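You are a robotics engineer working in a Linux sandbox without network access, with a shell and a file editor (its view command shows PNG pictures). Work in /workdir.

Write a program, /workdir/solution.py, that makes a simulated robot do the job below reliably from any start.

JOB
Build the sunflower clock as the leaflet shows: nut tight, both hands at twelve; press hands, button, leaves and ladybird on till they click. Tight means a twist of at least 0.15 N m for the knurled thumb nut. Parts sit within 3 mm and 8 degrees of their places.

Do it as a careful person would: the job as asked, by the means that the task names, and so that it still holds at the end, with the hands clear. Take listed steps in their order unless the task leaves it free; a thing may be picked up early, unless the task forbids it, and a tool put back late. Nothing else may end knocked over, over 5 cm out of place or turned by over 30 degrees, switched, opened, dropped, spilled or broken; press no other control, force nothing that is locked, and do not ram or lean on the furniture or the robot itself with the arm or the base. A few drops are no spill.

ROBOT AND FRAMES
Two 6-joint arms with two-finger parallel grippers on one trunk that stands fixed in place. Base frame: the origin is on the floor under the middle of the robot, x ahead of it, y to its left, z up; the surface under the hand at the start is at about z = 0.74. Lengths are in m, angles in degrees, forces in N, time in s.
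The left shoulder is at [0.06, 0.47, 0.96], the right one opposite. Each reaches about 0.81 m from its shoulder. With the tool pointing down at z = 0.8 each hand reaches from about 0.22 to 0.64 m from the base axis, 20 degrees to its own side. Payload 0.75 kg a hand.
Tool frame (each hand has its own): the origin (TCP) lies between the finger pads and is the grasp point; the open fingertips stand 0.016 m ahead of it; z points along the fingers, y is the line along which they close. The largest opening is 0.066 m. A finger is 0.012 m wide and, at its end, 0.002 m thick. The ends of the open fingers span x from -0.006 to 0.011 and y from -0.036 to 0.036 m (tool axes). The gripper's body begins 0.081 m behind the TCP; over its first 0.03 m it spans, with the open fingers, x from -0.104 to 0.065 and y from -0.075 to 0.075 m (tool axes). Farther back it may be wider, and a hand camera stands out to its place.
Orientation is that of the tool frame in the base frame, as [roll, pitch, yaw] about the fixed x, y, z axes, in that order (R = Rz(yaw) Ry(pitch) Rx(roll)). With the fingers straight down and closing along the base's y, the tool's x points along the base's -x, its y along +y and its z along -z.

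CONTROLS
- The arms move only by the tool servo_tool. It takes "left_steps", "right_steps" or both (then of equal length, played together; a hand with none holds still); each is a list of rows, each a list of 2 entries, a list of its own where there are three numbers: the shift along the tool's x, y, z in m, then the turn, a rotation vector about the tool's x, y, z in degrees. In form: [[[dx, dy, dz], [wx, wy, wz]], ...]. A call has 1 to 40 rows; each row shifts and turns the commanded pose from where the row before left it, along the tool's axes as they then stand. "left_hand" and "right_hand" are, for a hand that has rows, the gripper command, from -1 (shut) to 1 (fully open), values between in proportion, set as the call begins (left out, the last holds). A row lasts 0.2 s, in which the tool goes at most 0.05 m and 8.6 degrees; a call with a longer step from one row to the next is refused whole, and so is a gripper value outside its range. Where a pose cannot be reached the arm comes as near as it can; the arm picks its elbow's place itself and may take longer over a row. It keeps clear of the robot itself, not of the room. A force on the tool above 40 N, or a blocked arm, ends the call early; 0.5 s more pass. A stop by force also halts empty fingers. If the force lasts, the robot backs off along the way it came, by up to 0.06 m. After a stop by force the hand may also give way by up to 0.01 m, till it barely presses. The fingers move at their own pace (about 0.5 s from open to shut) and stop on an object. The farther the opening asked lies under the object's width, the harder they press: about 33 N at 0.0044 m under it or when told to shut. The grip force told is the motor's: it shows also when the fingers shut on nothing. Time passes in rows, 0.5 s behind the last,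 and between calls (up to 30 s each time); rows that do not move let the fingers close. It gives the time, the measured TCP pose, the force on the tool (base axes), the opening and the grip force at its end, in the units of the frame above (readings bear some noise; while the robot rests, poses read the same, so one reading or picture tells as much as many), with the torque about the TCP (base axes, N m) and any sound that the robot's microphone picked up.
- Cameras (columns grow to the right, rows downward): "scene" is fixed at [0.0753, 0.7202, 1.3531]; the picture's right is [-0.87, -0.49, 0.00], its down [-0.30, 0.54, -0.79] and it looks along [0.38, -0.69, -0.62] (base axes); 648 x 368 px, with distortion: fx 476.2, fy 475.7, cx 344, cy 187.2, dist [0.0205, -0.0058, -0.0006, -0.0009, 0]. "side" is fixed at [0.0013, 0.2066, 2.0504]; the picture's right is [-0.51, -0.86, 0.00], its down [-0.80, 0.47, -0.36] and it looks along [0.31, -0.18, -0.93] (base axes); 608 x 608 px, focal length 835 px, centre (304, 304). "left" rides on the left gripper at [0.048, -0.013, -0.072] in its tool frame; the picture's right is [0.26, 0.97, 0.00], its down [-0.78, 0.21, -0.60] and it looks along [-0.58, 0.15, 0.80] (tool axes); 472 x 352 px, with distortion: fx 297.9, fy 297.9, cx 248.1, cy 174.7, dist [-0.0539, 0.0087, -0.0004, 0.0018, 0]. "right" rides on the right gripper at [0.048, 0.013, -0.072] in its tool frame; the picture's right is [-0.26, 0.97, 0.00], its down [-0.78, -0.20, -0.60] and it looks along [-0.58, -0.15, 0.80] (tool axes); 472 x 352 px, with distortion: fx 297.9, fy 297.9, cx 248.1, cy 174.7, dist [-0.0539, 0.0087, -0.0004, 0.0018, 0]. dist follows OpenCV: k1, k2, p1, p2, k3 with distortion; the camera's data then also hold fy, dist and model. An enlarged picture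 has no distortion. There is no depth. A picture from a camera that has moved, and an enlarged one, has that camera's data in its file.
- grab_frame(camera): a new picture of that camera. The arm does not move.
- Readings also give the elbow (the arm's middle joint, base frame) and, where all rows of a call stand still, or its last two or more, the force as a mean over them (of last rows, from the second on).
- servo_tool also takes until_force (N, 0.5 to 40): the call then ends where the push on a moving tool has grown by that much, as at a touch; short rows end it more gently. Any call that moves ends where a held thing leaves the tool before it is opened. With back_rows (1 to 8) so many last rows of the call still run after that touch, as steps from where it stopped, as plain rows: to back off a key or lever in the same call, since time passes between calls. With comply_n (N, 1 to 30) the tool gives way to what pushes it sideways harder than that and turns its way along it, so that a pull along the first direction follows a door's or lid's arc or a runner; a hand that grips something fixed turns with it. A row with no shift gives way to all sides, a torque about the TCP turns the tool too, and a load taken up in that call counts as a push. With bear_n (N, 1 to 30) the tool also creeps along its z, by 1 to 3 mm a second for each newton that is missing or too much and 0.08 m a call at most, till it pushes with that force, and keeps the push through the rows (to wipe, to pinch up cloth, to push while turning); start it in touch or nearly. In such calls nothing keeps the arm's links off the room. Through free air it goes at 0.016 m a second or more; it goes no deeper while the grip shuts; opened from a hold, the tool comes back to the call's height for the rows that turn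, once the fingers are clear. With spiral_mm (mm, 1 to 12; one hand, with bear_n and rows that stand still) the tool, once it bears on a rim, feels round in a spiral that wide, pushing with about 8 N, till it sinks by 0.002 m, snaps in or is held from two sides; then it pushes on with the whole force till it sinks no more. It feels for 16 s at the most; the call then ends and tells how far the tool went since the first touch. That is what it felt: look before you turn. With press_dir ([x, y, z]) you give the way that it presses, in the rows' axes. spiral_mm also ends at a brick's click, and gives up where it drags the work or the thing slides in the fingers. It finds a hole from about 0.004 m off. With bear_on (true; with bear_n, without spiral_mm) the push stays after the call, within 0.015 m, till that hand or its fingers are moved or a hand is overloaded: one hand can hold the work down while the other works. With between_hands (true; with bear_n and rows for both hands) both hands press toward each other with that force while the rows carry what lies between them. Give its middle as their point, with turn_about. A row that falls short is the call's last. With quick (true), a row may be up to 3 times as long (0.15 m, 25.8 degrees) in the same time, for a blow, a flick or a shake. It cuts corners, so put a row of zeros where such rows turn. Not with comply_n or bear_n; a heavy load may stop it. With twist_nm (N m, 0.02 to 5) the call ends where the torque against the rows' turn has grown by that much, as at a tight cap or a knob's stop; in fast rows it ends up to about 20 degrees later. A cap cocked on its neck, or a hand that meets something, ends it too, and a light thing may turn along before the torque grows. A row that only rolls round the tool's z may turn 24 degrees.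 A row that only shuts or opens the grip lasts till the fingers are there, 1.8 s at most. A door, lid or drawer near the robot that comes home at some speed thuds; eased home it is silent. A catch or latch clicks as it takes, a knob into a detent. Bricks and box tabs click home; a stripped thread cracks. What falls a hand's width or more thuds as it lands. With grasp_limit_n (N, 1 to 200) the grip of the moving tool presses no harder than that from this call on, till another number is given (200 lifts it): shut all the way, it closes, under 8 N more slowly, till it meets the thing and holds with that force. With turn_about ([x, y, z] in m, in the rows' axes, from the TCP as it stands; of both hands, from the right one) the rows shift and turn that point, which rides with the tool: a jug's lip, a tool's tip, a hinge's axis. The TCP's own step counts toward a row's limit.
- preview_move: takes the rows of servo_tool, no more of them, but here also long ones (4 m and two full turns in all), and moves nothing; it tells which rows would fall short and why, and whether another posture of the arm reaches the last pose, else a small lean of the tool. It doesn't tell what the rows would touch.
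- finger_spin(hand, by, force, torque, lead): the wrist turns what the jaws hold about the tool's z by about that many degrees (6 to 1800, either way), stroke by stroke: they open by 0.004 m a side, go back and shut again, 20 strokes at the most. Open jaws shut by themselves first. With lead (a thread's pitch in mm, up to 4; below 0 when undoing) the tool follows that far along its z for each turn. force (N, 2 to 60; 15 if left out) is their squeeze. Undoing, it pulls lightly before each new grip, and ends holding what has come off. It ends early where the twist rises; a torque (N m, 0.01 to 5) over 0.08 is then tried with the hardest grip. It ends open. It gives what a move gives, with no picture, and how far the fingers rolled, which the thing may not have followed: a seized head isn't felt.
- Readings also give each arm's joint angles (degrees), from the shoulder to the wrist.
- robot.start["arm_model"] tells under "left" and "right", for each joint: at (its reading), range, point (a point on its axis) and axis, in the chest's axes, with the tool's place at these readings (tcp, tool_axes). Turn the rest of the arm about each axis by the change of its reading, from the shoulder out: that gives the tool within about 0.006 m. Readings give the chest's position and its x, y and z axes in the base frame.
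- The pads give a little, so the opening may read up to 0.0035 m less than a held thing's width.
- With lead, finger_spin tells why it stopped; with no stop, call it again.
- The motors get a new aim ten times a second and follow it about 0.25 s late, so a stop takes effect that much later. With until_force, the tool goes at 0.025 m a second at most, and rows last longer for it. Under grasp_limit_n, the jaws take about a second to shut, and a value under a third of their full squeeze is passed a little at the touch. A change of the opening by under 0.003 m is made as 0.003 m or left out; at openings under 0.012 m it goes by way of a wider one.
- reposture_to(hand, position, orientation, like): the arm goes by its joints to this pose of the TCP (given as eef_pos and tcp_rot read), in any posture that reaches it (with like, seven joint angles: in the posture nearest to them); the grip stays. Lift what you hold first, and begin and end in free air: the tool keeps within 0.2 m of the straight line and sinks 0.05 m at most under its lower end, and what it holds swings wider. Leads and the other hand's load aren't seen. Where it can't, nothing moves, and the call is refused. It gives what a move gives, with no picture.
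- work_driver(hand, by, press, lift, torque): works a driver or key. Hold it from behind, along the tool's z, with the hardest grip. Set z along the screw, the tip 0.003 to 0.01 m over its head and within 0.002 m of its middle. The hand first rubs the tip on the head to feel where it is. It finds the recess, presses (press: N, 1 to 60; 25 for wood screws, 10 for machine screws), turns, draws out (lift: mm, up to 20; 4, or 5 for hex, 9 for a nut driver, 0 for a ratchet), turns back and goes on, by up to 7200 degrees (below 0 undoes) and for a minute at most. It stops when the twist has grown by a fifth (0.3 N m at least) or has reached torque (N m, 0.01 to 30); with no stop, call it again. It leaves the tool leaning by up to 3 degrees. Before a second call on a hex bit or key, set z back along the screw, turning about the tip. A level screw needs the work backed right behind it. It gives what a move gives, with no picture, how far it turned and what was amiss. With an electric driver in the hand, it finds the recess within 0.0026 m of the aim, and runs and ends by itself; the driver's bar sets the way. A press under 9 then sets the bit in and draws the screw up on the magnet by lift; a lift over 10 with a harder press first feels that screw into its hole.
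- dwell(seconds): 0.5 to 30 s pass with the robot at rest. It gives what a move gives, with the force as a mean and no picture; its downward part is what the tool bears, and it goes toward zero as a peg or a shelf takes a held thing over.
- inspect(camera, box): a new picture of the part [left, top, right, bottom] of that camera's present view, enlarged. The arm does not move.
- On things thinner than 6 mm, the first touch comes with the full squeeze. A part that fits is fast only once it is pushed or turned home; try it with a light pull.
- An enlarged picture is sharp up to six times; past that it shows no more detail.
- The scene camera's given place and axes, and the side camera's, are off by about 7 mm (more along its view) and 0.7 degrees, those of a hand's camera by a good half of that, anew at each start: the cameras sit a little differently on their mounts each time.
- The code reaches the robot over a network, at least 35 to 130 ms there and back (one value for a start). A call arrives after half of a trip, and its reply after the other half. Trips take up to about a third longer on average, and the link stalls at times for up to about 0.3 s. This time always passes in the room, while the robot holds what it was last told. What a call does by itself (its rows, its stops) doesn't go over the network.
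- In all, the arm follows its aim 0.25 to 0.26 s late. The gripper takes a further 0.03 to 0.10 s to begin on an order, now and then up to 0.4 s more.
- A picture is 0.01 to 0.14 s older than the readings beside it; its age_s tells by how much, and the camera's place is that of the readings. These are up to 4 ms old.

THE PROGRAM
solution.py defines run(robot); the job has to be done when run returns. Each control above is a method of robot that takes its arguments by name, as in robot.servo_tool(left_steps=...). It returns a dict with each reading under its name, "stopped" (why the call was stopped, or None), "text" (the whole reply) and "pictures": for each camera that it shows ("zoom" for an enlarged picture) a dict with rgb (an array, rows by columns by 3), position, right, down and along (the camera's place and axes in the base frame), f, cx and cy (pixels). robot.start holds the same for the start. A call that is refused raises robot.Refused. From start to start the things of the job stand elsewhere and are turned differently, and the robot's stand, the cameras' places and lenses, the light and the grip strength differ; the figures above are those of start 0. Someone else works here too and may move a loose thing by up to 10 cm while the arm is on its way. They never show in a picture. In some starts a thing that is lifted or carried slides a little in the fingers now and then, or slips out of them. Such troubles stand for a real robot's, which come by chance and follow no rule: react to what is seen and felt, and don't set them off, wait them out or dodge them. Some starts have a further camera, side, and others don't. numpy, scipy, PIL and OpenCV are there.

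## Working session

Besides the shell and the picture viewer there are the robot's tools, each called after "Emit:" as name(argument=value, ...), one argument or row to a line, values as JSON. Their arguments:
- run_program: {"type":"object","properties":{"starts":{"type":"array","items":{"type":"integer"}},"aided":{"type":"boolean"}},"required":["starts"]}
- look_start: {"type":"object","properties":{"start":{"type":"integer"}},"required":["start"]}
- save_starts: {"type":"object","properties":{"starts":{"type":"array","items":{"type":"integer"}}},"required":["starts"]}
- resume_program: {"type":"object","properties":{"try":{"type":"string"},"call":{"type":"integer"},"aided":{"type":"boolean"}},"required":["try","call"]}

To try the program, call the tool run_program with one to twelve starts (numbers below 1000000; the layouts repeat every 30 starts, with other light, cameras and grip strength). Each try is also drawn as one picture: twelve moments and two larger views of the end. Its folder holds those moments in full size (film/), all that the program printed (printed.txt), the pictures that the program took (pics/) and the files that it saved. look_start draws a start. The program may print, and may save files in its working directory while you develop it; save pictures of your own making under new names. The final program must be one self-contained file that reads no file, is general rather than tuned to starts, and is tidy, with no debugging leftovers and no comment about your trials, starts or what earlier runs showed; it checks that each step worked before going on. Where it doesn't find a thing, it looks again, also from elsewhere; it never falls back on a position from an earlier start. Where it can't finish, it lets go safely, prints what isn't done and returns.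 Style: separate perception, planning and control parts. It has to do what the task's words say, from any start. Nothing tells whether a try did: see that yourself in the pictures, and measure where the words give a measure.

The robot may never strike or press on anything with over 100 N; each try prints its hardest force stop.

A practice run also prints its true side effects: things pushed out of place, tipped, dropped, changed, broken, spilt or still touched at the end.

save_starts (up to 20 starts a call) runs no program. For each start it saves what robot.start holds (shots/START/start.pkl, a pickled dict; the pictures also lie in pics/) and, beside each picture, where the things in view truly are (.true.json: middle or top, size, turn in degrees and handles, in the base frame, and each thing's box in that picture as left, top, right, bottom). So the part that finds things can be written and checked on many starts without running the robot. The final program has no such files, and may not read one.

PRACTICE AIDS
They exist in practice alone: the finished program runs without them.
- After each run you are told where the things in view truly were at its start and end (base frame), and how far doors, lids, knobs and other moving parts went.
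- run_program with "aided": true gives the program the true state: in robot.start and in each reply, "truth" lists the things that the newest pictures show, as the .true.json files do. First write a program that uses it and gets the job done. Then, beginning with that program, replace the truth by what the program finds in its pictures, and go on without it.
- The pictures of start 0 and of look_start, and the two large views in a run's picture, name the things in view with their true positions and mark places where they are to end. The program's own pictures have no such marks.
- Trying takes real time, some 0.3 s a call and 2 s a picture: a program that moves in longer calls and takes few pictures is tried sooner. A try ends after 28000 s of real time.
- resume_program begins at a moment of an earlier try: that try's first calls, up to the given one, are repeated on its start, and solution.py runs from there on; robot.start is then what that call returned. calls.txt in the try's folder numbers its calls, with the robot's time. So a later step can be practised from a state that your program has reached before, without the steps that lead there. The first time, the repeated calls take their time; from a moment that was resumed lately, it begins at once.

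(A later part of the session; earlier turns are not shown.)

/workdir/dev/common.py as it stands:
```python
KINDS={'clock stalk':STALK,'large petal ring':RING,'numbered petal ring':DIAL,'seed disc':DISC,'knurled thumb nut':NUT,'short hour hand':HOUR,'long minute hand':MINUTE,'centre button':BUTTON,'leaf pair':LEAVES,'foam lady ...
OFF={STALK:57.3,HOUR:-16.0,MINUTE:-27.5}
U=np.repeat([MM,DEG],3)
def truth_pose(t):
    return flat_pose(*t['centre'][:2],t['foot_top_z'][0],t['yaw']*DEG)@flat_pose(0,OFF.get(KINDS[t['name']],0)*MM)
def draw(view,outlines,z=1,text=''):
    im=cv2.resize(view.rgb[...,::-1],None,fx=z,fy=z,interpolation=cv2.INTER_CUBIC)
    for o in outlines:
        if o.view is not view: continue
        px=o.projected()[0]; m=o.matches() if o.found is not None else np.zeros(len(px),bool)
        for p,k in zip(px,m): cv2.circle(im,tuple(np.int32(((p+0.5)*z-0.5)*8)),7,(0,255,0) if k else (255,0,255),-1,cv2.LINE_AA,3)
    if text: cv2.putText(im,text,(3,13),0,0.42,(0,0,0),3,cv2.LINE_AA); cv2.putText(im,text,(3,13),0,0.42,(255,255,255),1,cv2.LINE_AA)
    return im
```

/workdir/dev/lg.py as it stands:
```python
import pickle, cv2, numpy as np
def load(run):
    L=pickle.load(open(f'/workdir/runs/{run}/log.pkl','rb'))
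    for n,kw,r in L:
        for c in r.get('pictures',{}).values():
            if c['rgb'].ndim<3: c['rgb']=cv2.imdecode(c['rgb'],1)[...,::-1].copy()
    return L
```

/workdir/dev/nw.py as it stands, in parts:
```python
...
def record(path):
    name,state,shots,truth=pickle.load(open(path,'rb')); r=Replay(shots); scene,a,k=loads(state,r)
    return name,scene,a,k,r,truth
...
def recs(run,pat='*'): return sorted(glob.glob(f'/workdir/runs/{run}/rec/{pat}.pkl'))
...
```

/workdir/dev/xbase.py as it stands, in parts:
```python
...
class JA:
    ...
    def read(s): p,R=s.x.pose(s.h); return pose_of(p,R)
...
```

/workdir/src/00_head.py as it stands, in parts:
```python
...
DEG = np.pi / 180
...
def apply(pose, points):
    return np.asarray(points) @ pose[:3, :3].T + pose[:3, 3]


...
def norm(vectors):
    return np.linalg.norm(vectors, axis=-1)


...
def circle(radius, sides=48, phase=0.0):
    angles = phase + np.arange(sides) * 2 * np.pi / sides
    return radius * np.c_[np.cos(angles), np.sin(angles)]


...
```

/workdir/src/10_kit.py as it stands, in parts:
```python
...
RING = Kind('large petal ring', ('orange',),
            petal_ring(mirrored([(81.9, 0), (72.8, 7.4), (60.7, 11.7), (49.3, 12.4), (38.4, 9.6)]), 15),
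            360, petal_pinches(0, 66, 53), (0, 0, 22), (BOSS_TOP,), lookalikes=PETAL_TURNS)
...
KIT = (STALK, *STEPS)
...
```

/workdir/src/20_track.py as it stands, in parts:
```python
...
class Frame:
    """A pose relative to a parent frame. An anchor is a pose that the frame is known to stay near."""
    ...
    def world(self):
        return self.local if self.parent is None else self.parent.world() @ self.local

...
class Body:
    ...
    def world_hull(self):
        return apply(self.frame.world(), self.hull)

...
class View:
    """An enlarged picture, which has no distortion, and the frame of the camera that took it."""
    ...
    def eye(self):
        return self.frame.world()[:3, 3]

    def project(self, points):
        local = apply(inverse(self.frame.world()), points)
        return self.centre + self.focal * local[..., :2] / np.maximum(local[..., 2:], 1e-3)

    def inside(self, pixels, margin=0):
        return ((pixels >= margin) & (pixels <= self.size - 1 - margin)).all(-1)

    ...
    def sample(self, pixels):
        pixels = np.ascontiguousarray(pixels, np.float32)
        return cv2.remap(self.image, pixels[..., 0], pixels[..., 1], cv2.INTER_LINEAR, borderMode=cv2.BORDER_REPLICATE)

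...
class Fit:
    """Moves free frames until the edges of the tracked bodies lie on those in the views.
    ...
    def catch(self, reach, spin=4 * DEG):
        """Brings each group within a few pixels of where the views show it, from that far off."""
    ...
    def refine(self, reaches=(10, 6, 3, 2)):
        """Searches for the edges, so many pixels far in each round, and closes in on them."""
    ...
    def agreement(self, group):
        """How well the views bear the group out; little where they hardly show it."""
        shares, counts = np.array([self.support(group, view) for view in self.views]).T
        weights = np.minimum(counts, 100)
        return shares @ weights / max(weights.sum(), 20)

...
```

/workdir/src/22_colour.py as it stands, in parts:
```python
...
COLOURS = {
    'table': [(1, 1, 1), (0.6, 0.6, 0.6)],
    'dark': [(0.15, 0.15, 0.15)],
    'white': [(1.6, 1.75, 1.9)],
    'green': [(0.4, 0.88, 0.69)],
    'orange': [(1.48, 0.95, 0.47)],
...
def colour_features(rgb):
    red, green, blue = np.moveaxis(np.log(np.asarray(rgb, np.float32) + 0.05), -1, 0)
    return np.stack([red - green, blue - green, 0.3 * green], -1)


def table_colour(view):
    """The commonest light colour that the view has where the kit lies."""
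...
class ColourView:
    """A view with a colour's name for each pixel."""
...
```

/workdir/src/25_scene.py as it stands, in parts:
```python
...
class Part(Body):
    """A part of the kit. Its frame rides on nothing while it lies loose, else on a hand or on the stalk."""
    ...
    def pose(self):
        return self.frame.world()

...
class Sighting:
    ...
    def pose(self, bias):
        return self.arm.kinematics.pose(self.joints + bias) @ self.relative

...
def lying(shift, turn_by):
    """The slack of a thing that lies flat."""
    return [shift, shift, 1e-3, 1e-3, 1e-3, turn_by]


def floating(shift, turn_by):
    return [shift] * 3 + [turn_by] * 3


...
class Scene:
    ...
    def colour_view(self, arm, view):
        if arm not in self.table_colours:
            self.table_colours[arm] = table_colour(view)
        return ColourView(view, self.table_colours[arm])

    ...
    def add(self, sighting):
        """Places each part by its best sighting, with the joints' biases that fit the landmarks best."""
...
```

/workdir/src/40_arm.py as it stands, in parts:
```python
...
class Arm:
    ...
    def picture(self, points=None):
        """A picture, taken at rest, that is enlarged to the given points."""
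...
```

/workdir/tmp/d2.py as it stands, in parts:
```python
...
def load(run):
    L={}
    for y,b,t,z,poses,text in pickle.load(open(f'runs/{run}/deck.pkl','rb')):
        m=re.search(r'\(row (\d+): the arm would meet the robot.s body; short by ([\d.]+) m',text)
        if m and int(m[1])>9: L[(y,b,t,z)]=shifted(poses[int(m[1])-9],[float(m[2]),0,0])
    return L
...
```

```bash
cd /workdir; ls runs/037_start74/rec | head -30; cat dev/hook.py; ls runs/037_start74/pics | grep png | tr '\n' ' ' | cut -c1-900
```

```text
0002_calibrate_.pkl
0005_calibrate_.pkl
0008_calibrate_.pkl
0011_calibrate_.pkl
0018_spot_.pkl
0041_spot_.pkl
0066_spot_.pkl
0089_spot_.pkl
0104_spot_.pkl
0115_spot_.pkl
0126_spot_.pkl
0142_spot_.pkl
0147_spot_.pkl
0152_spot_.pkl
0159_spot_.pkl
0168_spot_.pkl
0179_spot_.pkl
0188_spot_.pkl
0202_spot_.pkl
0211_spot_.pkl
0224_spot_.pkl
0235_spot_.pkl
0246_spot_.pkl
0262_spot_.pkl
0265_spot_.pkl
0270_spot_.pkl
0277_spot_.pkl
0286_spot_.pkl
0299_sight_hour.pkl
0304_sight_hour.pkl


# ---- development hook ----
import os, pickle, time, sys, traceback
np.set_printoptions(precision=2, suppress=True, linewidth=220)
class Dev:
    calls = 0; truth = {}; log = None; images = 0; job = None; overlays = True; shots = None
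def note(*words):
    print(f'[{Dev.calls}]', *[f'{w:.2f}' if isinstance(w, float) else w for w in words], file=Dev.log, flush=True)
class Spy:
    def __init__(self, robot):
        self.robot = robot; self.start = robot.start; self.Refused = robot.Refused; self.absorb(robot.start)
    def absorb(self, r):
        for t in r.get('truth') or []: Dev.truth[t['name']] = dict(t, call=Dev.calls)
    def __getattr__(self, name):
        def call(**kw):
            Dev.calls += 1
            r = getattr(self.robot, name)(**kw); self.absorb(r)
            if name == 'inspect' and Dev.shots is not None:
                Dev.shots.append(dict(r['pictures']['zoom'], rgb=cv2.imencode('.png', r['pictures']['zoom']['rgb'])[1]))
            if name == 'dwell' and Dev.shots is not None:
                Dev.shots.append({k: v for k, v in r.items() if k not in ('pictures', 'truth')})
            if name == 'dwell' and 'heard' in r['text']: note('  . dwell', [l for l in r['text'].split('\n') if 'heard' in l])
            if name not in ('inspect', 'grab_frame', 'dwell'):
                side = kw.get('hand') or ('left' if 'left_steps' in kw else 'right')
                opts = {k: (round(v, 2) if isinstance(v, float) else v) for k, v in kw.items() if 'steps' not in k}
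                extra = [l for l in r['text'].split('\n') if not l.startswith(('left_', 'right_', 'clock', 'chest', 'left joints', 'right joints'))]
                note('  .', name[:6], side[0], len(kw.get(side + '_steps', [])), opts or '', 't', r.get('clock'), 'F', r.get(side + '_contact_force'),
                     r.get(side + '_mean force', ''), 'M', r.get(side + '_moment'), 'gap', r.get(side + '_finger_gap') * 1e3, 'STOP ' + r['stopped'] if r['stopped'] else '', ' | '.join(extra))
            return r
        return call
def _picture(fit, label):
    return np.hstack([draw(v, fit.outlines, 1, f'{Dev.calls} {label} ' + ' '.join(f'{fit.support(g, v)[0]:.2f}' for g in fit.groups)) for v in fit.views])
def _overlay(fit, label):
    Dev.images += 1
    if Dev.overlays: cv2.imwrite(f'ov/{Dev.calls:04d}_{Dev.images:04d}_{label}.jpg', _picture(fit, label), [1, 88])
_keep = Fit.keep
def _spy_keep(self, *a, **k):
    names = '+'.join(g[0].kind.name.split()[0] if hasattr(g[0], 'kind') else 'f' for g in self.groups)
    label = sys._getframe(1).f_code.co_name + '_' + names
    _overlay(self, label); shares = ' '.join(f'{self.support(g, v)[0]:.2f}' for v in self.views for g in self.groups)
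    kept = _keep(self, *a, **k)
    note('  ~' if kept else '  ? FAILED', label, shares, 'tries', getattr(self, 'rounds', 0))
    return kept
Fit.keep = _spy_keep
_refine = Fit.refine
def _spy_refine(self, *a):
    self.rounds = getattr(self, 'rounds', 0) + 1
    return _refine(self, *a)
Fit.refine = _spy_refine
def _traced(cls, name):
    f = getattr(cls, name)
    def g(self, *a, **k):
        words = [x.kind.name if isinstance(x, Part) else x.name if isinstance(x, Kind) else x.side if isinstance(x, Arm) else
                 f'{x.arm.side} tilt {np.arccos(-x.hold[2, 2]) / DEG:.0f} cost {x.cost:.1f}' if isinstance(x, Move) else '' for x in a]
        note('>>', name, *words)
        try: return f(self, *a, **k)
        except Setback as e:
            if not hasattr(e, 'told'): note('!! setback', name, e); e.told = True
            raise
    setattr(cls, name, g)
_follow = Arm.follow; MOVES = []
def _spy_follow(self, path, pace=1.0, free=True, **k):
    b, c = self.joints.copy(), self.command.copy(); ran = _follow(self, path, pace, free, **k)
    MOVES.append(dict(call=Dev.calls, side=self.side, before=b, c0=c, path=np.array(path), command=self.command.copy(), after=self.joints.copy(), free=free, ran=ran, pace=pace, lead=self.lead.copy()))
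    return ran
Arm.follow = _spy_follow
def compare(job, kinds=None):
    for name, t in Dev.truth.items():
        if name in KINDS and (kinds is None or KINDS[name] in kinds):
            p = job.scene.parts.get(KINDS[name])
            if p is None: note('   missing', name); continue
            d = step_between(truth_pose(t), p.pose) / U; per = p.kind.period
            note('   ', name, f'cert {p.certainty:.2f}', (p.pose[:3, 3] - truth_pose(t)[:3, 3]) / MM, f'{wrap(d[5], per) if per else 0:.1f}', 'at', t['call'], t['centre'], t['foot_top_z'], 'tilt', t['tilt'])
import io
def dumps(thing):
    solids = {id(k.solids): i for i, k in enumerate(KIT)}
    class P(pickle.Pickler):
        def persistent_id(self, o):
            if isinstance(o, Kind): return ('kind', KIT.index(o))
            if isinstance(o, list) and id(o) in solids: return ('solids', solids[id(o)])
            if isinstance(o, Spy) or type(o).__name__ == 'Replay': return ('robot', 0)
            if isinstance(o, ColourView): return ('none', 0)
            if isinstance(o, type) and o.__name__ == 'Refused': return ('refused', 0)
            if isinstance(o, dict) and 'clock' in o and 'text' in o: return ('reply', repr({k: v for k, v in o.items() if k in ('stopped', 'text')}))
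            if isinstance(o, type) and globals().get(o.__name__) is o and o.__module__ == Job.__module__: return ('class', o.__name__)
        def reducer_override(self, o):
            if type(o).__module__ == Job.__module__ and not isinstance(o, type) and not callable(o): return (object.__new__, (type(o),), o.__dict__)
            return NotImplemented
    f = io.BytesIO(); P(f).dump(thing); return f.getvalue()
def loads(data, robot):
    class Q(pickle.Unpickler):
        def persistent_load(self, k):
            return {'kind': lambda: KIT[k[1]], 'solids': lambda: KIT[k[1]].solids, 'robot': lambda: robot, 'none': lambda: None, 'refused': lambda: robot.Refused, 'reply': lambda: eval(k[1]), 'class': lambda: globals()[k[1]]}[k[0]]()
    return Q(io.BytesIO(data)).load()
def checkpoint(job, name):
    open(f'state_{Dev.calls:04d}_{name}.pkl', 'wb').write(dumps(job))
def restore(path, robot):
    Dev.calls = int(os.path.basename(path).split('_')[1])
    return loads(open(path, 'rb').read(), robot)
def _recorded(name):
    f = getattr(Scene, name)
    def g(self, *a, **k):
        if Dev.shots is not None: return f(self, *a, **k)
        state = dumps((self, a, k)); Dev.shots = []; first = Dev.calls + 1
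        try: return f(self, *a, **k)
        finally:
            what = next((x.kind.name.split()[0] for x in a if isinstance(x, Part)), '')
            pickle.dump((name, state, Dev.shots, dict(Dev.truth)), open(f'rec/{first:04d}_{name}_{what}.pkl', 'wb')); Dev.shots = None
    setattr(Scene, name, g)
def _after(cls, name, fn):
    f = getattr(cls, name)
    def g(self, *a, **k):
        try: return f(self, *a, **k)
        finally: fn(self, *a)
    setattr(cls, name, g)
def true_state(job):
    job.handler.arms[0].robot.grab_frame(camera='scene')
    T = {KINDS[n]: t for n, t in Dev.truth.items() if n in KINDS}
    if STALK not in T: return
    S = truth_pose(T[STALK]); note('   truth stalk', S[:3, 3] / MM, yaw_of(S) / DEG, 'tilt', T[STALK]['tilt'], 'mine', job.scene.stalk.pose[:3, 3] / MM, yaw_of(job.scene.stalk.pose) / DEG)
    for k in STEPS:
        if k in T:
            r = inverse(S) @ truth_pose(T[k]); p = job.scene.parts[k]
            if r[2, 3] > 5 * MM or T[k]['tilt'] > 3 or not p.loose:
                if k is Dev.current or Dev.current is None: note('   truth', k.name, r[:3, 3] / MM, f'{yaw_of(r) / DEG:.1f}', 'tilt', T[k]['tilt'], 'age', Dev.calls - T[k]['call'], 'mine', p.frame.local[:3, 3] / MM, f'{yaw_of(p.frame.local) / DEG:.1f} {tilt_of(p.frame.local) / DEG:.1f}')
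def _stepped(job, kind):
    Dev.current = kind
    if Dev.truth: true_state(job)
    if sys.exc_info()[0] is None:
        checkpoint(job, kind.name.split()[0] + ('_tight' if kind is NUT and job.tight else ''))
def _surveyed(h):
    if Dev.truth: h.arms[0].robot.grab_frame(camera='scene')
    words = []
    for k, p in h.scene.parts.items():
        t = next((t for n, t in Dev.truth.items() if KINDS.get(n) is k), None)
        if p.loose: words.append(f'{k.name[:4]} {p.certainty:.2f}' + (f'/{norm((p.pose - truth_pose(t))[:3, 3]) / MM:.0f}' if t else ''))
    note('   found', *words, 'offsets', *[np.degrees(a.bias).round(1) for a in h.arms])
def run(robot):
    os.makedirs('ov', exist_ok=True); os.makedirs('rec', exist_ok=True); Dev.log = open('log.txt', 'w'); t0 = time.time()
    for cls, names in ((Handler, 'survey take set_down relay place_stalk let_go post_lookout inspect_seat'), (Job, 'step'), (Fitting, 'aim lower release'), (Tightening, 'stroke')):
        for name in names.split(): _traced(cls, name)
    _after(Job, 'step', _stepped); _after(Handler, 'survey', _surveyed)
    _after(Fitting, 'look', lambda f, *a: note('   at', (f.offset() / U).round(1), f'h {f.height() / MM:.1f}', 'corr', *[(step_between(a.tool.anchor, a.pose) / U).round(1) for a in (f.arm, f.observer)]))
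    _after(Fitting, 'pass_gate', lambda f, g: note(f'   gate {g / MM:.0f} end'))
    _after(Arm, 'settle', lambda a, goal, point, *t: note('   settled', ((apply(a.pose, point) - apply(goal, point)) / MM).round(1), f'{norm(turn_vector(inverse(goal) @ a.pose)) / DEG:.1f}'))
    _after(Scene, 'add', lambda s, g: g.maybe_aloft and note('   aloft', g.part.kind.name, f'{g.certainty:.2f}', ((inverse(s.stalk.pose) @ g.place())[:3, 3] / MM).round(1), f'yaw {yaw_of(inverse(s.stalk.pose) @ g.place()) / DEG:.0f} tilt {tilt_of(g.place()) / DEG:.0f}'))
    _after(Arm, 'feel', lambda a, *t: note('   felt'))
    _after(Scene, 'find_on_post', lambda s, arms, p: note('   on post', (p.frame.local[:3, 3] / MM).round(1), f'yaw {yaw_of(p.frame.local) / DEG:.1f} tilt {tilt_of(p.frame.local) / DEG:.1f}'))
    _after(Tightening, 'look', lambda t: note('   nut', (t.nut.frame.local[:3, 3] / MM).round(1), 'tool', (step_between(t.round_nut(yaw_of(t.turner.pose @ HANGING)), t.turner.pose) / U).round(1)))
    _after(Handler, 'check_hold', lambda h, arm, part: note('   hold', (step_between(inverse(h.origins[part].hold), part.frame.local) / U).round(1), f'gap {arm.gap / MM:.1f}'))
    for name in ('sight', 'sight_held', 'spot', 'spot_aloft', 'watch', 'calibrate', 'review'):
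        if hasattr(Scene, name): _recorded(name)
    try: experiment(Spy(robot))
    except Exception:
        note(traceback.format_exc()); print(traceback.format_exc()[-150:])
    pickle.dump(MOVES, open('moves.pkl', 'wb'))
    print('calls', Dev.calls, 'real', round(time.time() - t0), 'cpu', round(time.process_time()))
Dev.current = None
000_left.png 000_right.png 000_scene.png 000_side.png 003_zoom.png 007_zoom.png 010_zoom.png 013_zoom.png 022_zoom.png 025_zoom.png 027_zoom.png 029_zoom.png 031_zoom.png 034_zoom.png 036_zoom.png 038_zoom.png 040_zoom.png 043_zoom.png 045_zoom.png 048_zoom.png 051_zoom.png 053_zoom.png 055_zoom.png 057_zoom.png 060_zoom.png 062_zoom.png 064_zoom.png 066_zoom.png 069_zoom.png 071_zoom.png 073_zoom.png 077_zoom.png 079_zoom.png 081_zoom.png 083_zoom.png 086_zoom.png 088_zoom.png 090_zoom.png 092_zoom.png 095_zoom.png 097_zoom.png 099_zoom.png 1000_zoom.png 1002_zoom.png 1004_zoom.png 1006_zoom.png 1008_zoom.png 1010_zoom.png 1012_zoom.png 1014_zoom.png 1016_zoom.png 1018_zoom.png 1021_zoom.png 1023_zoom.png 1025_zoom.png 1027_zoom.png 1030_zoom.png 1032_zoom.png 1034_zoom.png 1036_zoom.png 1039_zoom.png 103_zoom.png 1041_zoom.png 1043_zoom.png 1045_zoom.png 1047_zoom.png 1049_zoom.png 105
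```

```bash
cd /workdir; cat > tmp/c1.py <<'E'
exec(open('/workdir/dev/nw.py').read())
PAL={'table':(150,150,150),'dark':(0,0,0),'white':(255,255,255),'green':(0,200,0),'orange':(255,128,0),'yellow':(255,255,0),'brown':(100,50,0),'ochre':(180,160,60),'red':(255,0,0),'blue':(0,0,255),'slate':(90,130,200)}
rows=[]
for path in recs('037_start74','*spot_*')[:5]:
    name,scene,a,k,r,truth=record(path)
    arm=a[0]; view=arm.picture(); cv=scene.colour_view(arm,view)
    lab=np.array([PAL[n] for n in cv.names],np.uint8)[cv.labels]
    rows.append(np.hstack([view.rgb,lab]))
    t=truth['large petal ring']; pts=apply(truth_pose(t),RING.skin); px=view.project(pts); px=px[view.inside(px)]
    print(path,scene.table_colours[arm], len(px), np.median(view.sample(px[None])[0],0) if len(px) else '', np.median(view.sample(px[None])[0],0)/scene.table_colours[arm] if len(px) else '')
im=np.vstack(rows[:4]); im=cv2.resize(im,None,fx=900/im.shape[1],fy=900/im.shape[1],interpolation=cv2.INTER_AREA)
cv2.imwrite('tmp/a.png',im[...,::-1])
E
python3 tmp/c1.py
```

```text
/workdir/runs/037_start74/rec/0018_spot_.pkl [202.77 175.08 132.29] 890 [253.51 177.12  84.98] [1.25 1.01 0.64]
/workdir/runs/037_start74/rec/0041_spot_.pkl [202.77 175.08 132.29] 890 [252.89 178.94  93.21] [1.25 1.02 0.7 ]
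/workdir/runs/037_start74/rec/0066_spot_.pkl [202.77 175.08 132.29] 890 [202.68 132.4   67.13] [1.   0.76 0.51]
/workdir/runs/037_start74/rec/0089_spot_.pkl [202.77 175.08 132.29] 890 [37.92 31.94 23.03] [0.19 0.18 0.17]
/workdir/runs/037_start74/rec/0104_spot_.pkl [202.77 175.08 132.29] 19 [166.11 131.23  85.46] [0.82 0.75 0.65]
```

View /workdir/tmp/a.png

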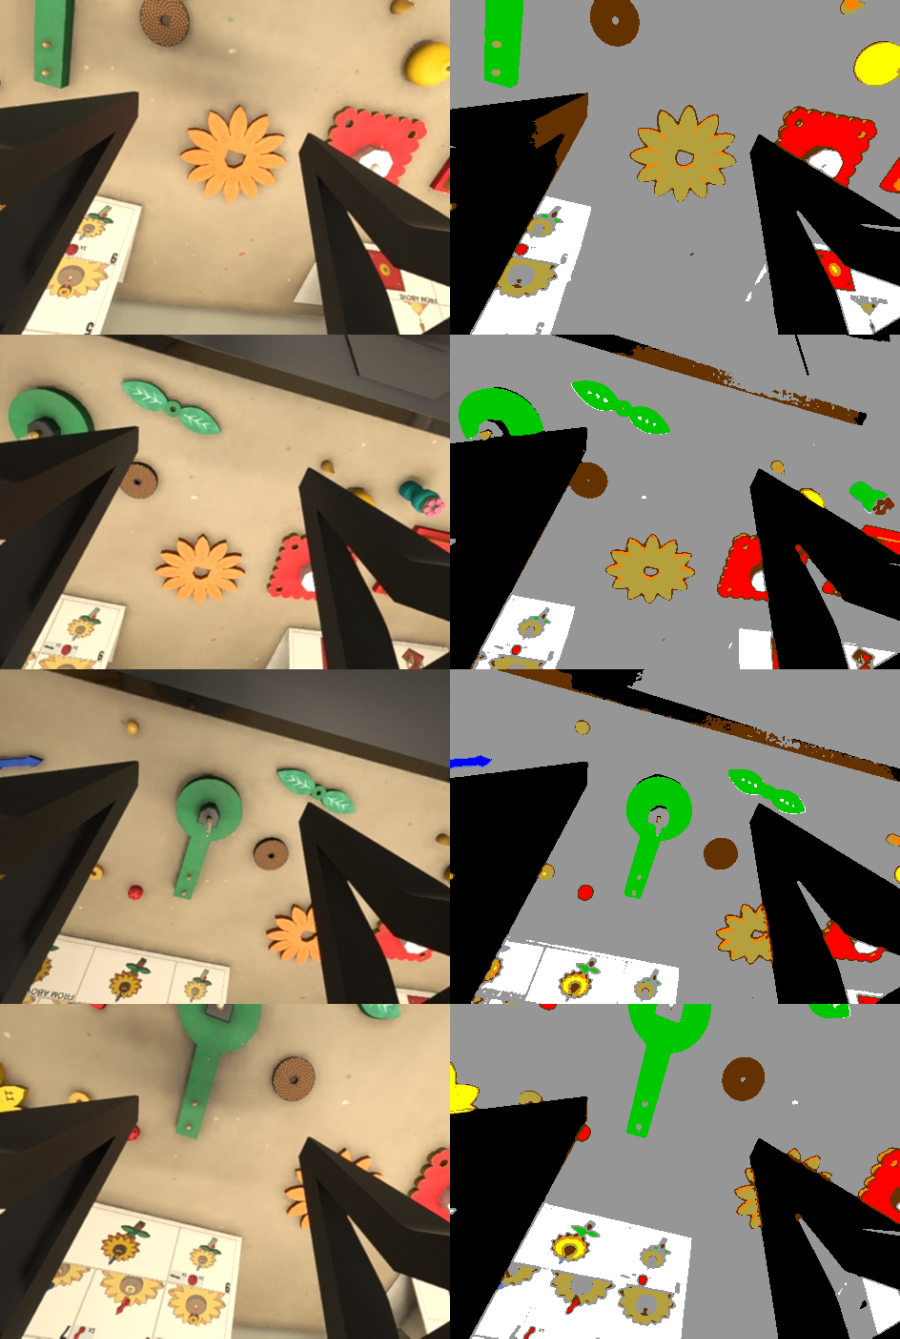

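```bash
cd /workdir; df -h . | tail -1; ls -d runs/*/rec | wc -l; ls -d runs/*/rec | sed 's/runs\///; s/\/rec//' | tr '\n' ' '; cat dev/common.py | head -40; ls shots | wc -l; grep -n "colours\b\|\.mask(\|\.share(" src/*.py | grep -v "^src/22\|^src/25"
```

```text
/dev/vda        252G   27G   55G  33% /
109
012_start0 012_start3 012_start8 013_start3 013_start8 014_start0 014_start8 015_start0 015_start3 015_start8 016_start3 017_start0 018_start3 019_start3 020_start0 021_start3 022_start3 023_start0 023_start1 023_start15 023_start5 024_start0 024_start12 024_start15 024_start19 024_start2 024_start26 024_start5 024_start9 025_start0 026_start9 027_start22 028_start22 029_start12 029_start13 029_start2 029_start22 029_start26 029_start3 029_start5 029_start9 030_start11 030_start16 030_start17 030_start25 030_start4 030_start5 030_start6 030_start9 032_start16 032_start18 032_start20 032_start21 032_start23 032_start24 032_start4 032_start5 033_start28 033_start29 033_start30 033_start31 033_start32 033_start33 033_start35 033_start37 033_start38 033_start39 033_start53 033_start54 034_start1 034_start2 034_start3 034_start31 034_start32 034_start35 034_start39 034_start4 034_start53 034_start7 035_start1 035_start3 035_start32 035_start35 035_start39 035_start4 036_start60 036_start61 036_start62 036_start63 036_start64 036_start65 036_start66 036_start67 036_start68 036_start69 036_start70 036_start71 037_start66 037_start72 037_start73 037_start74 037_start75 037_start76 037_start77 037_start78 037_start79 037_start80 037_start81 037_start82 KINDS={'clock stalk':STALK,'large petal ring':RING,'numbered petal ring':DIAL,'seed disc':DISC,'knurled thumb nut':NUT,'short hour hand':HOUR,'long minute hand':MINUTE,'centre button':BUTTON,'leaf pair':LEAVES,'foam ladybird':LADYBIRD}
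OFF={STALK:57.3,HOUR:-16.0,MINUTE:-27.5}
U=np.repeat([MM,DEG],3)
def truth_pose(t):
    return flat_pose(*t['centre'][:2],t['foot_top_z'][0],t['yaw']*DEG)@flat_pose(0,OFF.get(KINDS[t['name']],0)*MM)
def draw(view,outlines,z=1,text=''):
    im=cv2.resize(view.rgb[...,::-1],None,fx=z,fy=z,interpolation=cv2.INTER_CUBIC)
    for o in outlines:
        if o.view is not view: continue
        px=o.projected()[0]; m=o.matches() if o.found is not None else np.zeros(len(px),bool)
        for p,k in zip(px,m): cv2.circle(im,tuple(np.int32(((p+0.5)*z-0.5)*8)),7,(0,255,0) if k else (255,0,255),-1,cv2.LINE_AA,3)
    if text: cv2.putText(im,text,(3,13),0,0.42,(0,0,0),3,cv2.LINE_AA); cv2.putText(im,text,(3,13),0,0.42,(255,255,255),1,cv2.LINE_AA)
    return im
40
src/10_kit.py:79:    colours: tuple
```

```bash
cd /workdir; cat > tmp/c2.py <<'E'
exec(open('/workdir/dev/nw.py').read())
# gather, per run and arm, table colour and the median colours of each part (placed by the program's own later estimate)
out=[]; seen=set()
for d in sorted(glob.glob('runs/*/rec'),reverse=True):
    run=d.split('/')[1]; st=run.split('start')[1]
    if st in seen: continue
    paths=recs(run,'*spot_.pkl')
    if len(paths)<4: continue
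    try:
        for path in paths[:14]:
            name,scene,a,k,r,truth=record(path)
            arm=a[0]; view=arm.picture(); table=scene.table_colours.get(arm); table=table_colour(view) if table is None else table
            pickle.dump((view.rgb,view.focal,view.centre,view.frame.world(),table,arm.side,truth,[(b.frame.world()) for b in arm.bodies]),open(f'tmp/col/{st}_{os.path.basename(path)[:4]}.pkl','wb'))
        seen.add(st)
    except Exception as e: print(run,'err',repr(e)[:80])
print(len(seen),sorted(map(int,seen)))
E
mkdir -p tmp/col; time python3 tmp/c2.py 2>&1 | tail -30; ls tmp/col | wc -l
```

```text
0 []
0
real	0m0.520s
user	0m0.658s
sys	0m0.047s
```

```bash
cd /workdir; sed -i "s/'\*spot_.pkl'/'*_spot_'/" tmp/c2.py; time python3 tmp/c2.py 2>&1 | tail -30; ls tmp/col | wc -l
```

```text
013_start8 err AttributeError("'Arm' object has no attribute 'bodies'")
59 [0, 1, 2, 3, 4, 5, 6, 7, 9, 11, 12, 13, 15, 16, 17, 18, 19, 20, 21, 22, 23, 24, 25, 26, 28, 29, 30, 31, 32, 33, 35, 37, 38, 39, 53, 54, 60, 61, 62, 63, 64, 65, 66, 67, 68, 69, 70, 71, 72, 73, 74, 75, 76, 77, 78, 79, 80, 81, 82]
826
real	0m24.005s
user	0m20.372s
sys	0m1.808s
```

```bash
cd /workdir; cat > tmp/c3.py <<'E'
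exec(open('/workdir/dev/nw.py').read())
import sys
res=[]
files=sorted(glob.glob('tmp/col/*.pkl'))[int(sys.argv[1])::2]
for f in files:
    rgb,foc,cen,W,table,side,truth,bodies=pickle.load(open(f,'rb'))
    view=View(dict(rgb=rgb,f=foc,cx=cen[0]+.5,cy=cen[1]+.5),Frame(W))
    st=int(os.path.basename(f).split('_')[0])
    parts=[]
    for n,t in truth.items():
        if n in KINDS:
            p=Part(KINDS[n]); p.frame.local=truth_pose(t); px=view.project(p.world_hull())
            if view.inside(px).mean()>0.5 and norm(p.pose[:3,3]-view.eye())<0.6: parts.append(p)
    if not parts: continue
    try:
        fit=Fit([view],[parts],parts,{view.frame:floating(5,4)}).catch(0.04,6*DEG).refine((10,6,3))
        for p in parts:
            fit=Fit([view],[[p]],parts,{p.frame:lying(3,3)}).refine((4,2))
            if fit.agreement([p])>0.75:
                px=view.project(apply(p.pose,p.kind.skin)); px=px[view.inside(px)]
                if len(px)>5: res.append((st,side,os.path.basename(f),p.kind.name,table,view.sample(px[None])[0],p.pose,W,view.frame.world()))
    except Exception as e: print(f,repr(e)[:60])
pickle.dump(res,open(f'tmp/colres{sys.argv[1]}.pkl','wb')); print(len(res))
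E
(OMP_NUM_THREADS=1 python3 tmp/c3.py 0 & OMP_NUM_THREADS=1 python3 tmp/c3.py 1; wait) 2>&1 | tail
```

```text
1215
1193
```

```bash
cd /workdir; cat > tmp/c4.py <<'E'
exec(open('/workdir/dev/nw.py').read())
res=sum((pickle.load(open(f'tmp/colres{k}.pkl','rb')) for k in (0,1)),[])
import collections
K={k.name:k for k in KIT}
class V: pass
def labels(px,table):
    v=V(); v.image=px[None]; c=ColourView(v,table); return c.names[c.labels[0]]
tabs={}
for r in res: tabs[r[0],r[1]]=r[4]
T=np.array(list(tabs.values())); print('table pct',np.percentile(T,[0,5,50,95,100],axis=0)); print('r/g',np.percentile(T[:,0]/T[:,1],[0,5,50,95,100]),'b/g',np.percentile(T[:,2]/T[:,1],[0,5,50,95,100]))
for name,k in K.items():
    rs=[r for r in res if r[3]==name]
    sh=np.array([np.isin(labels(r[5],r[4]),k.colours).mean() for r in rs])
    best=collections.defaultdict(list)
    for r,s in zip(rs,sh): best[r[0]].append(s)
    worst=sorted((np.median(v),max(v),st,len(v)) for st,v in best.items())[:5]
    c=collections.Counter(np.concatenate([labels(r[5],r[4]) for r in rs])); n=sum(c.values())
    print(name,len(rs),'share pct',np.percentile(sh,[2,5,10,25,50]),' '.join(f'{a}:{b/n:.2f}' for a,b in c.most_common(5)),'\n   worst',' '.join(f'{st}:{m:.2f}/{x:.2f}({n})' for m,x,st,n in worst))
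# scatter
PAL={'clock stalk':(0,160,0),'large petal ring':(255,110,0),'numbered petal ring':(200,200,0),'seed disc':(100,50,0),'thumb nut':(0,200,200),'hour hand':(255,0,0),'minute hand':(0,0,255),'button':(200,0,200),'leaf pair':(100,255,100),'ladybird':(140,0,40),'stalk':(0,160,0)}
im=np.full((800,1400,3),255,np.uint8)
def xy(f,o): return (int(o+300+f[0]*260),int(350-f[1]*260))
for r in res:
    f=colour_features(np.median(r[5],0)/r[4]); cv2.circle(im,xy(f,0),2,PAL[r[3]],-1); cv2.circle(im,(int(1000+f[0]*260),int(300-f[2]*900)),2,PAL[r[3]],-1)
for n,ss in COLOURS.items():
    for s in ss:
        f=colour_features(s)
        for p in (xy(f,0),(int(1000+f[0]*260),int(300-f[2]*900))): cv2.circle(im,p,6,(0,0,0),1); cv2.putText(im,n,(p[0]+7,p[1]),0,0.4,(0,0,0),1)
cv2.imwrite('tmp/a.png',im[...,::-1])
E
python3 tmp/c4.py
```

```text
table pct [[112.56  97.16  72.25]
 [130.95 113.15  87.62]
 [152.84 132.24 103.86]
 [178.37 157.68 127.91]
 [202.77 175.08 135.78]]
r/g [1.   1.07 1.15 1.21 1.29] b/g [0.72 0.74 0.78 0.84 0.88]
stalk 368 share pct [0.74 0.78 0.8  0.83 0.85] green:0.85 table:0.10 ochre:0.03 dark:0.02 brown:0.01 
   worst 35:0.82/0.86(8) 29:0.83/0.90(5) 28:0.83/0.85(8) 80:0.83/0.86(6) 53:0.83/0.91(6)
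large petal ring 262 share pct [0.11 0.54 0.79 0.88 0.92] orange:0.87 ochre:0.09 brown:0.03 dark:0.01 table:0.00 
   worst 74:0.00/0.01(3) 21:0.19/0.79(6) 23:0.41/0.86(3) 35:0.63/0.89(6) 17:0.74/0.84(2)
numbered petal ring 303 share pct [0.79 0.81 0.86 0.9  0.93] yellow:0.91 ochre:0.08 dark:0.00 orange:0.00 brown:0.00 
   worst 26:0.80/0.88(6) 72:0.81/0.89(6) 35:0.85/0.89(6) 53:0.86/0.89(7) 21:0.86/0.89(5)
seed disc 360 share pct [0.86 0.91 0.92 0.93 0.95] brown:0.94 table:0.05 dark:0.01 ochre:0.00 
   worst 15:0.90/0.94(4) 12:0.92/0.95(7) 63:0.93/0.94(6) 25:0.93/0.98(6) 33:0.93/0.94(5)
thumb nut 73 share pct [0.89 0.92 0.96 0.98 1.  ] ochre:0.91 white:0.07 table:0.01 brown:0.00 
   worst 38:0.85/0.85(1) 18:0.90/0.90(1) 23:0.94/0.97(2) 78:0.95/0.99(4) 68:0.96/0.96(1)
hour hand 381 share pct [0.8  0.81 0.83 0.85 0.89] red:0.89 brown:0.11 table:0.00 dark:0.00 
   worst 74:0.84/0.90(5) 68:0.84/0.93(7) 2:0.85/0.95(8) 11:0.85/0.97(8) 23:0.85/0.94(9)
minute hand 353 share pct [0.71 0.76 0.78 0.8  0.83] blue:0.83 slate:0.16 dark:0.00 table:0.00 white:0.00 
   worst 70:0.78/0.83(6) 26:0.78/0.83(6) 20:0.79/0.84(7) 28:0.80/0.84(5) 60:0.80/0.82(4)Traceback (most recent call last):
  File "/workdir/tmp/c4.py", line 17, in <module>
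    c=collections.Counter(np.concatenate([labels(r[5],r[4]) for r in rs])); n=sum(c.values())
                          ~~~~~~~~~~~~~~^^^^^^^^^^^^^^^^^^^^^^^^^^^^^^^^^
ValueError: need at least one array to concatenate
```

View /workdir/tmp/a.png

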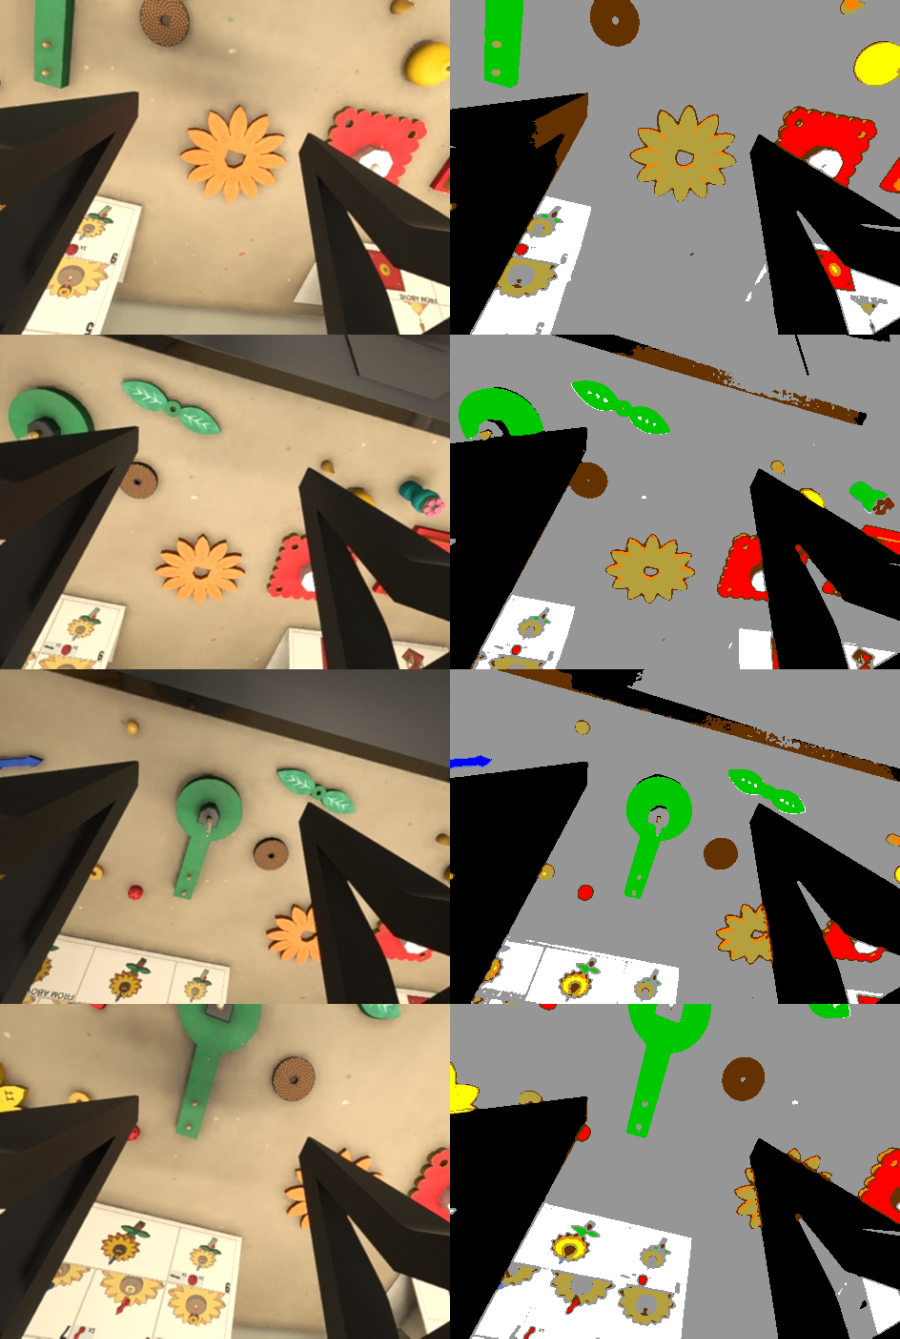

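```bash
cd /workdir; sed -i 's/if fit.agreement(\[p\])>0.75:/if fit.agreement([p])>0.75 or (p.radius<0.02 and np.concatenate([o.matches() for o in fit.outlines] or [[0]]).mean()>0.85):/' tmp/c3.py; (OMP_NUM_THREADS=1 python3 tmp/c3.py 0 & OMP_NUM_THREADS=1 python3 tmp/c3.py 1; wait) 2>&1 | tail -3; python3 tmp/c4.py | tail -12
```

```text
1501
1502
thumb nut 73 share pct [0.89 0.92 0.96 0.98 1.  ] ochre:0.91 white:0.07 table:0.01 brown:0.00 
   worst 38:0.85/0.85(1) 18:0.90/0.90(1) 23:0.94/0.97(2) 78:0.95/0.99(4) 68:0.96/0.96(1)
hour hand 381 share pct [0.8  0.81 0.83 0.85 0.89] red:0.89 brown:0.11 table:0.00 dark:0.00 
   worst 74:0.84/0.90(5) 68:0.84/0.93(7) 2:0.85/0.95(8) 11:0.85/0.97(8) 23:0.85/0.94(9)
minute hand 353 share pct [0.71 0.76 0.78 0.8  0.83] blue:0.83 slate:0.16 dark:0.00 table:0.00 white:0.00 
   worst 70:0.78/0.83(6) 26:0.78/0.83(6) 20:0.79/0.84(7) 28:0.80/0.84(5) 60:0.80/0.82(4)
button 319 share pct [0.61 0.67 0.72 0.81 0.91] ochre:0.88 table:0.07 brown:0.03 orange:0.02 
   worst 66:0.67/0.91(7) 38:0.72/0.95(7) 6:0.74/0.95(3) 78:0.74/0.98(5) 68:0.76/0.98(6)
leaf pair 236 share pct [0.86 0.91 0.92 0.93 0.94] green:0.94 white:0.04 table:0.01 dark:0.00 slate:0.00 
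   worst 17:0.91/0.92(2) 23:0.91/0.92(2) 74:0.92/0.94(5) 53:0.92/0.94(2) 67:0.93/0.93(4)
ladybird 348 share pct [0.49 0.53 0.56 0.61 0.7 ] red:0.69 brown:0.30 table:0.00 
   worst 70:0.54/0.69(6) 54:0.55/0.66(4) 74:0.59/0.66(8) 20:0.59/0.71(6) 68:0.59/0.71(9)
```

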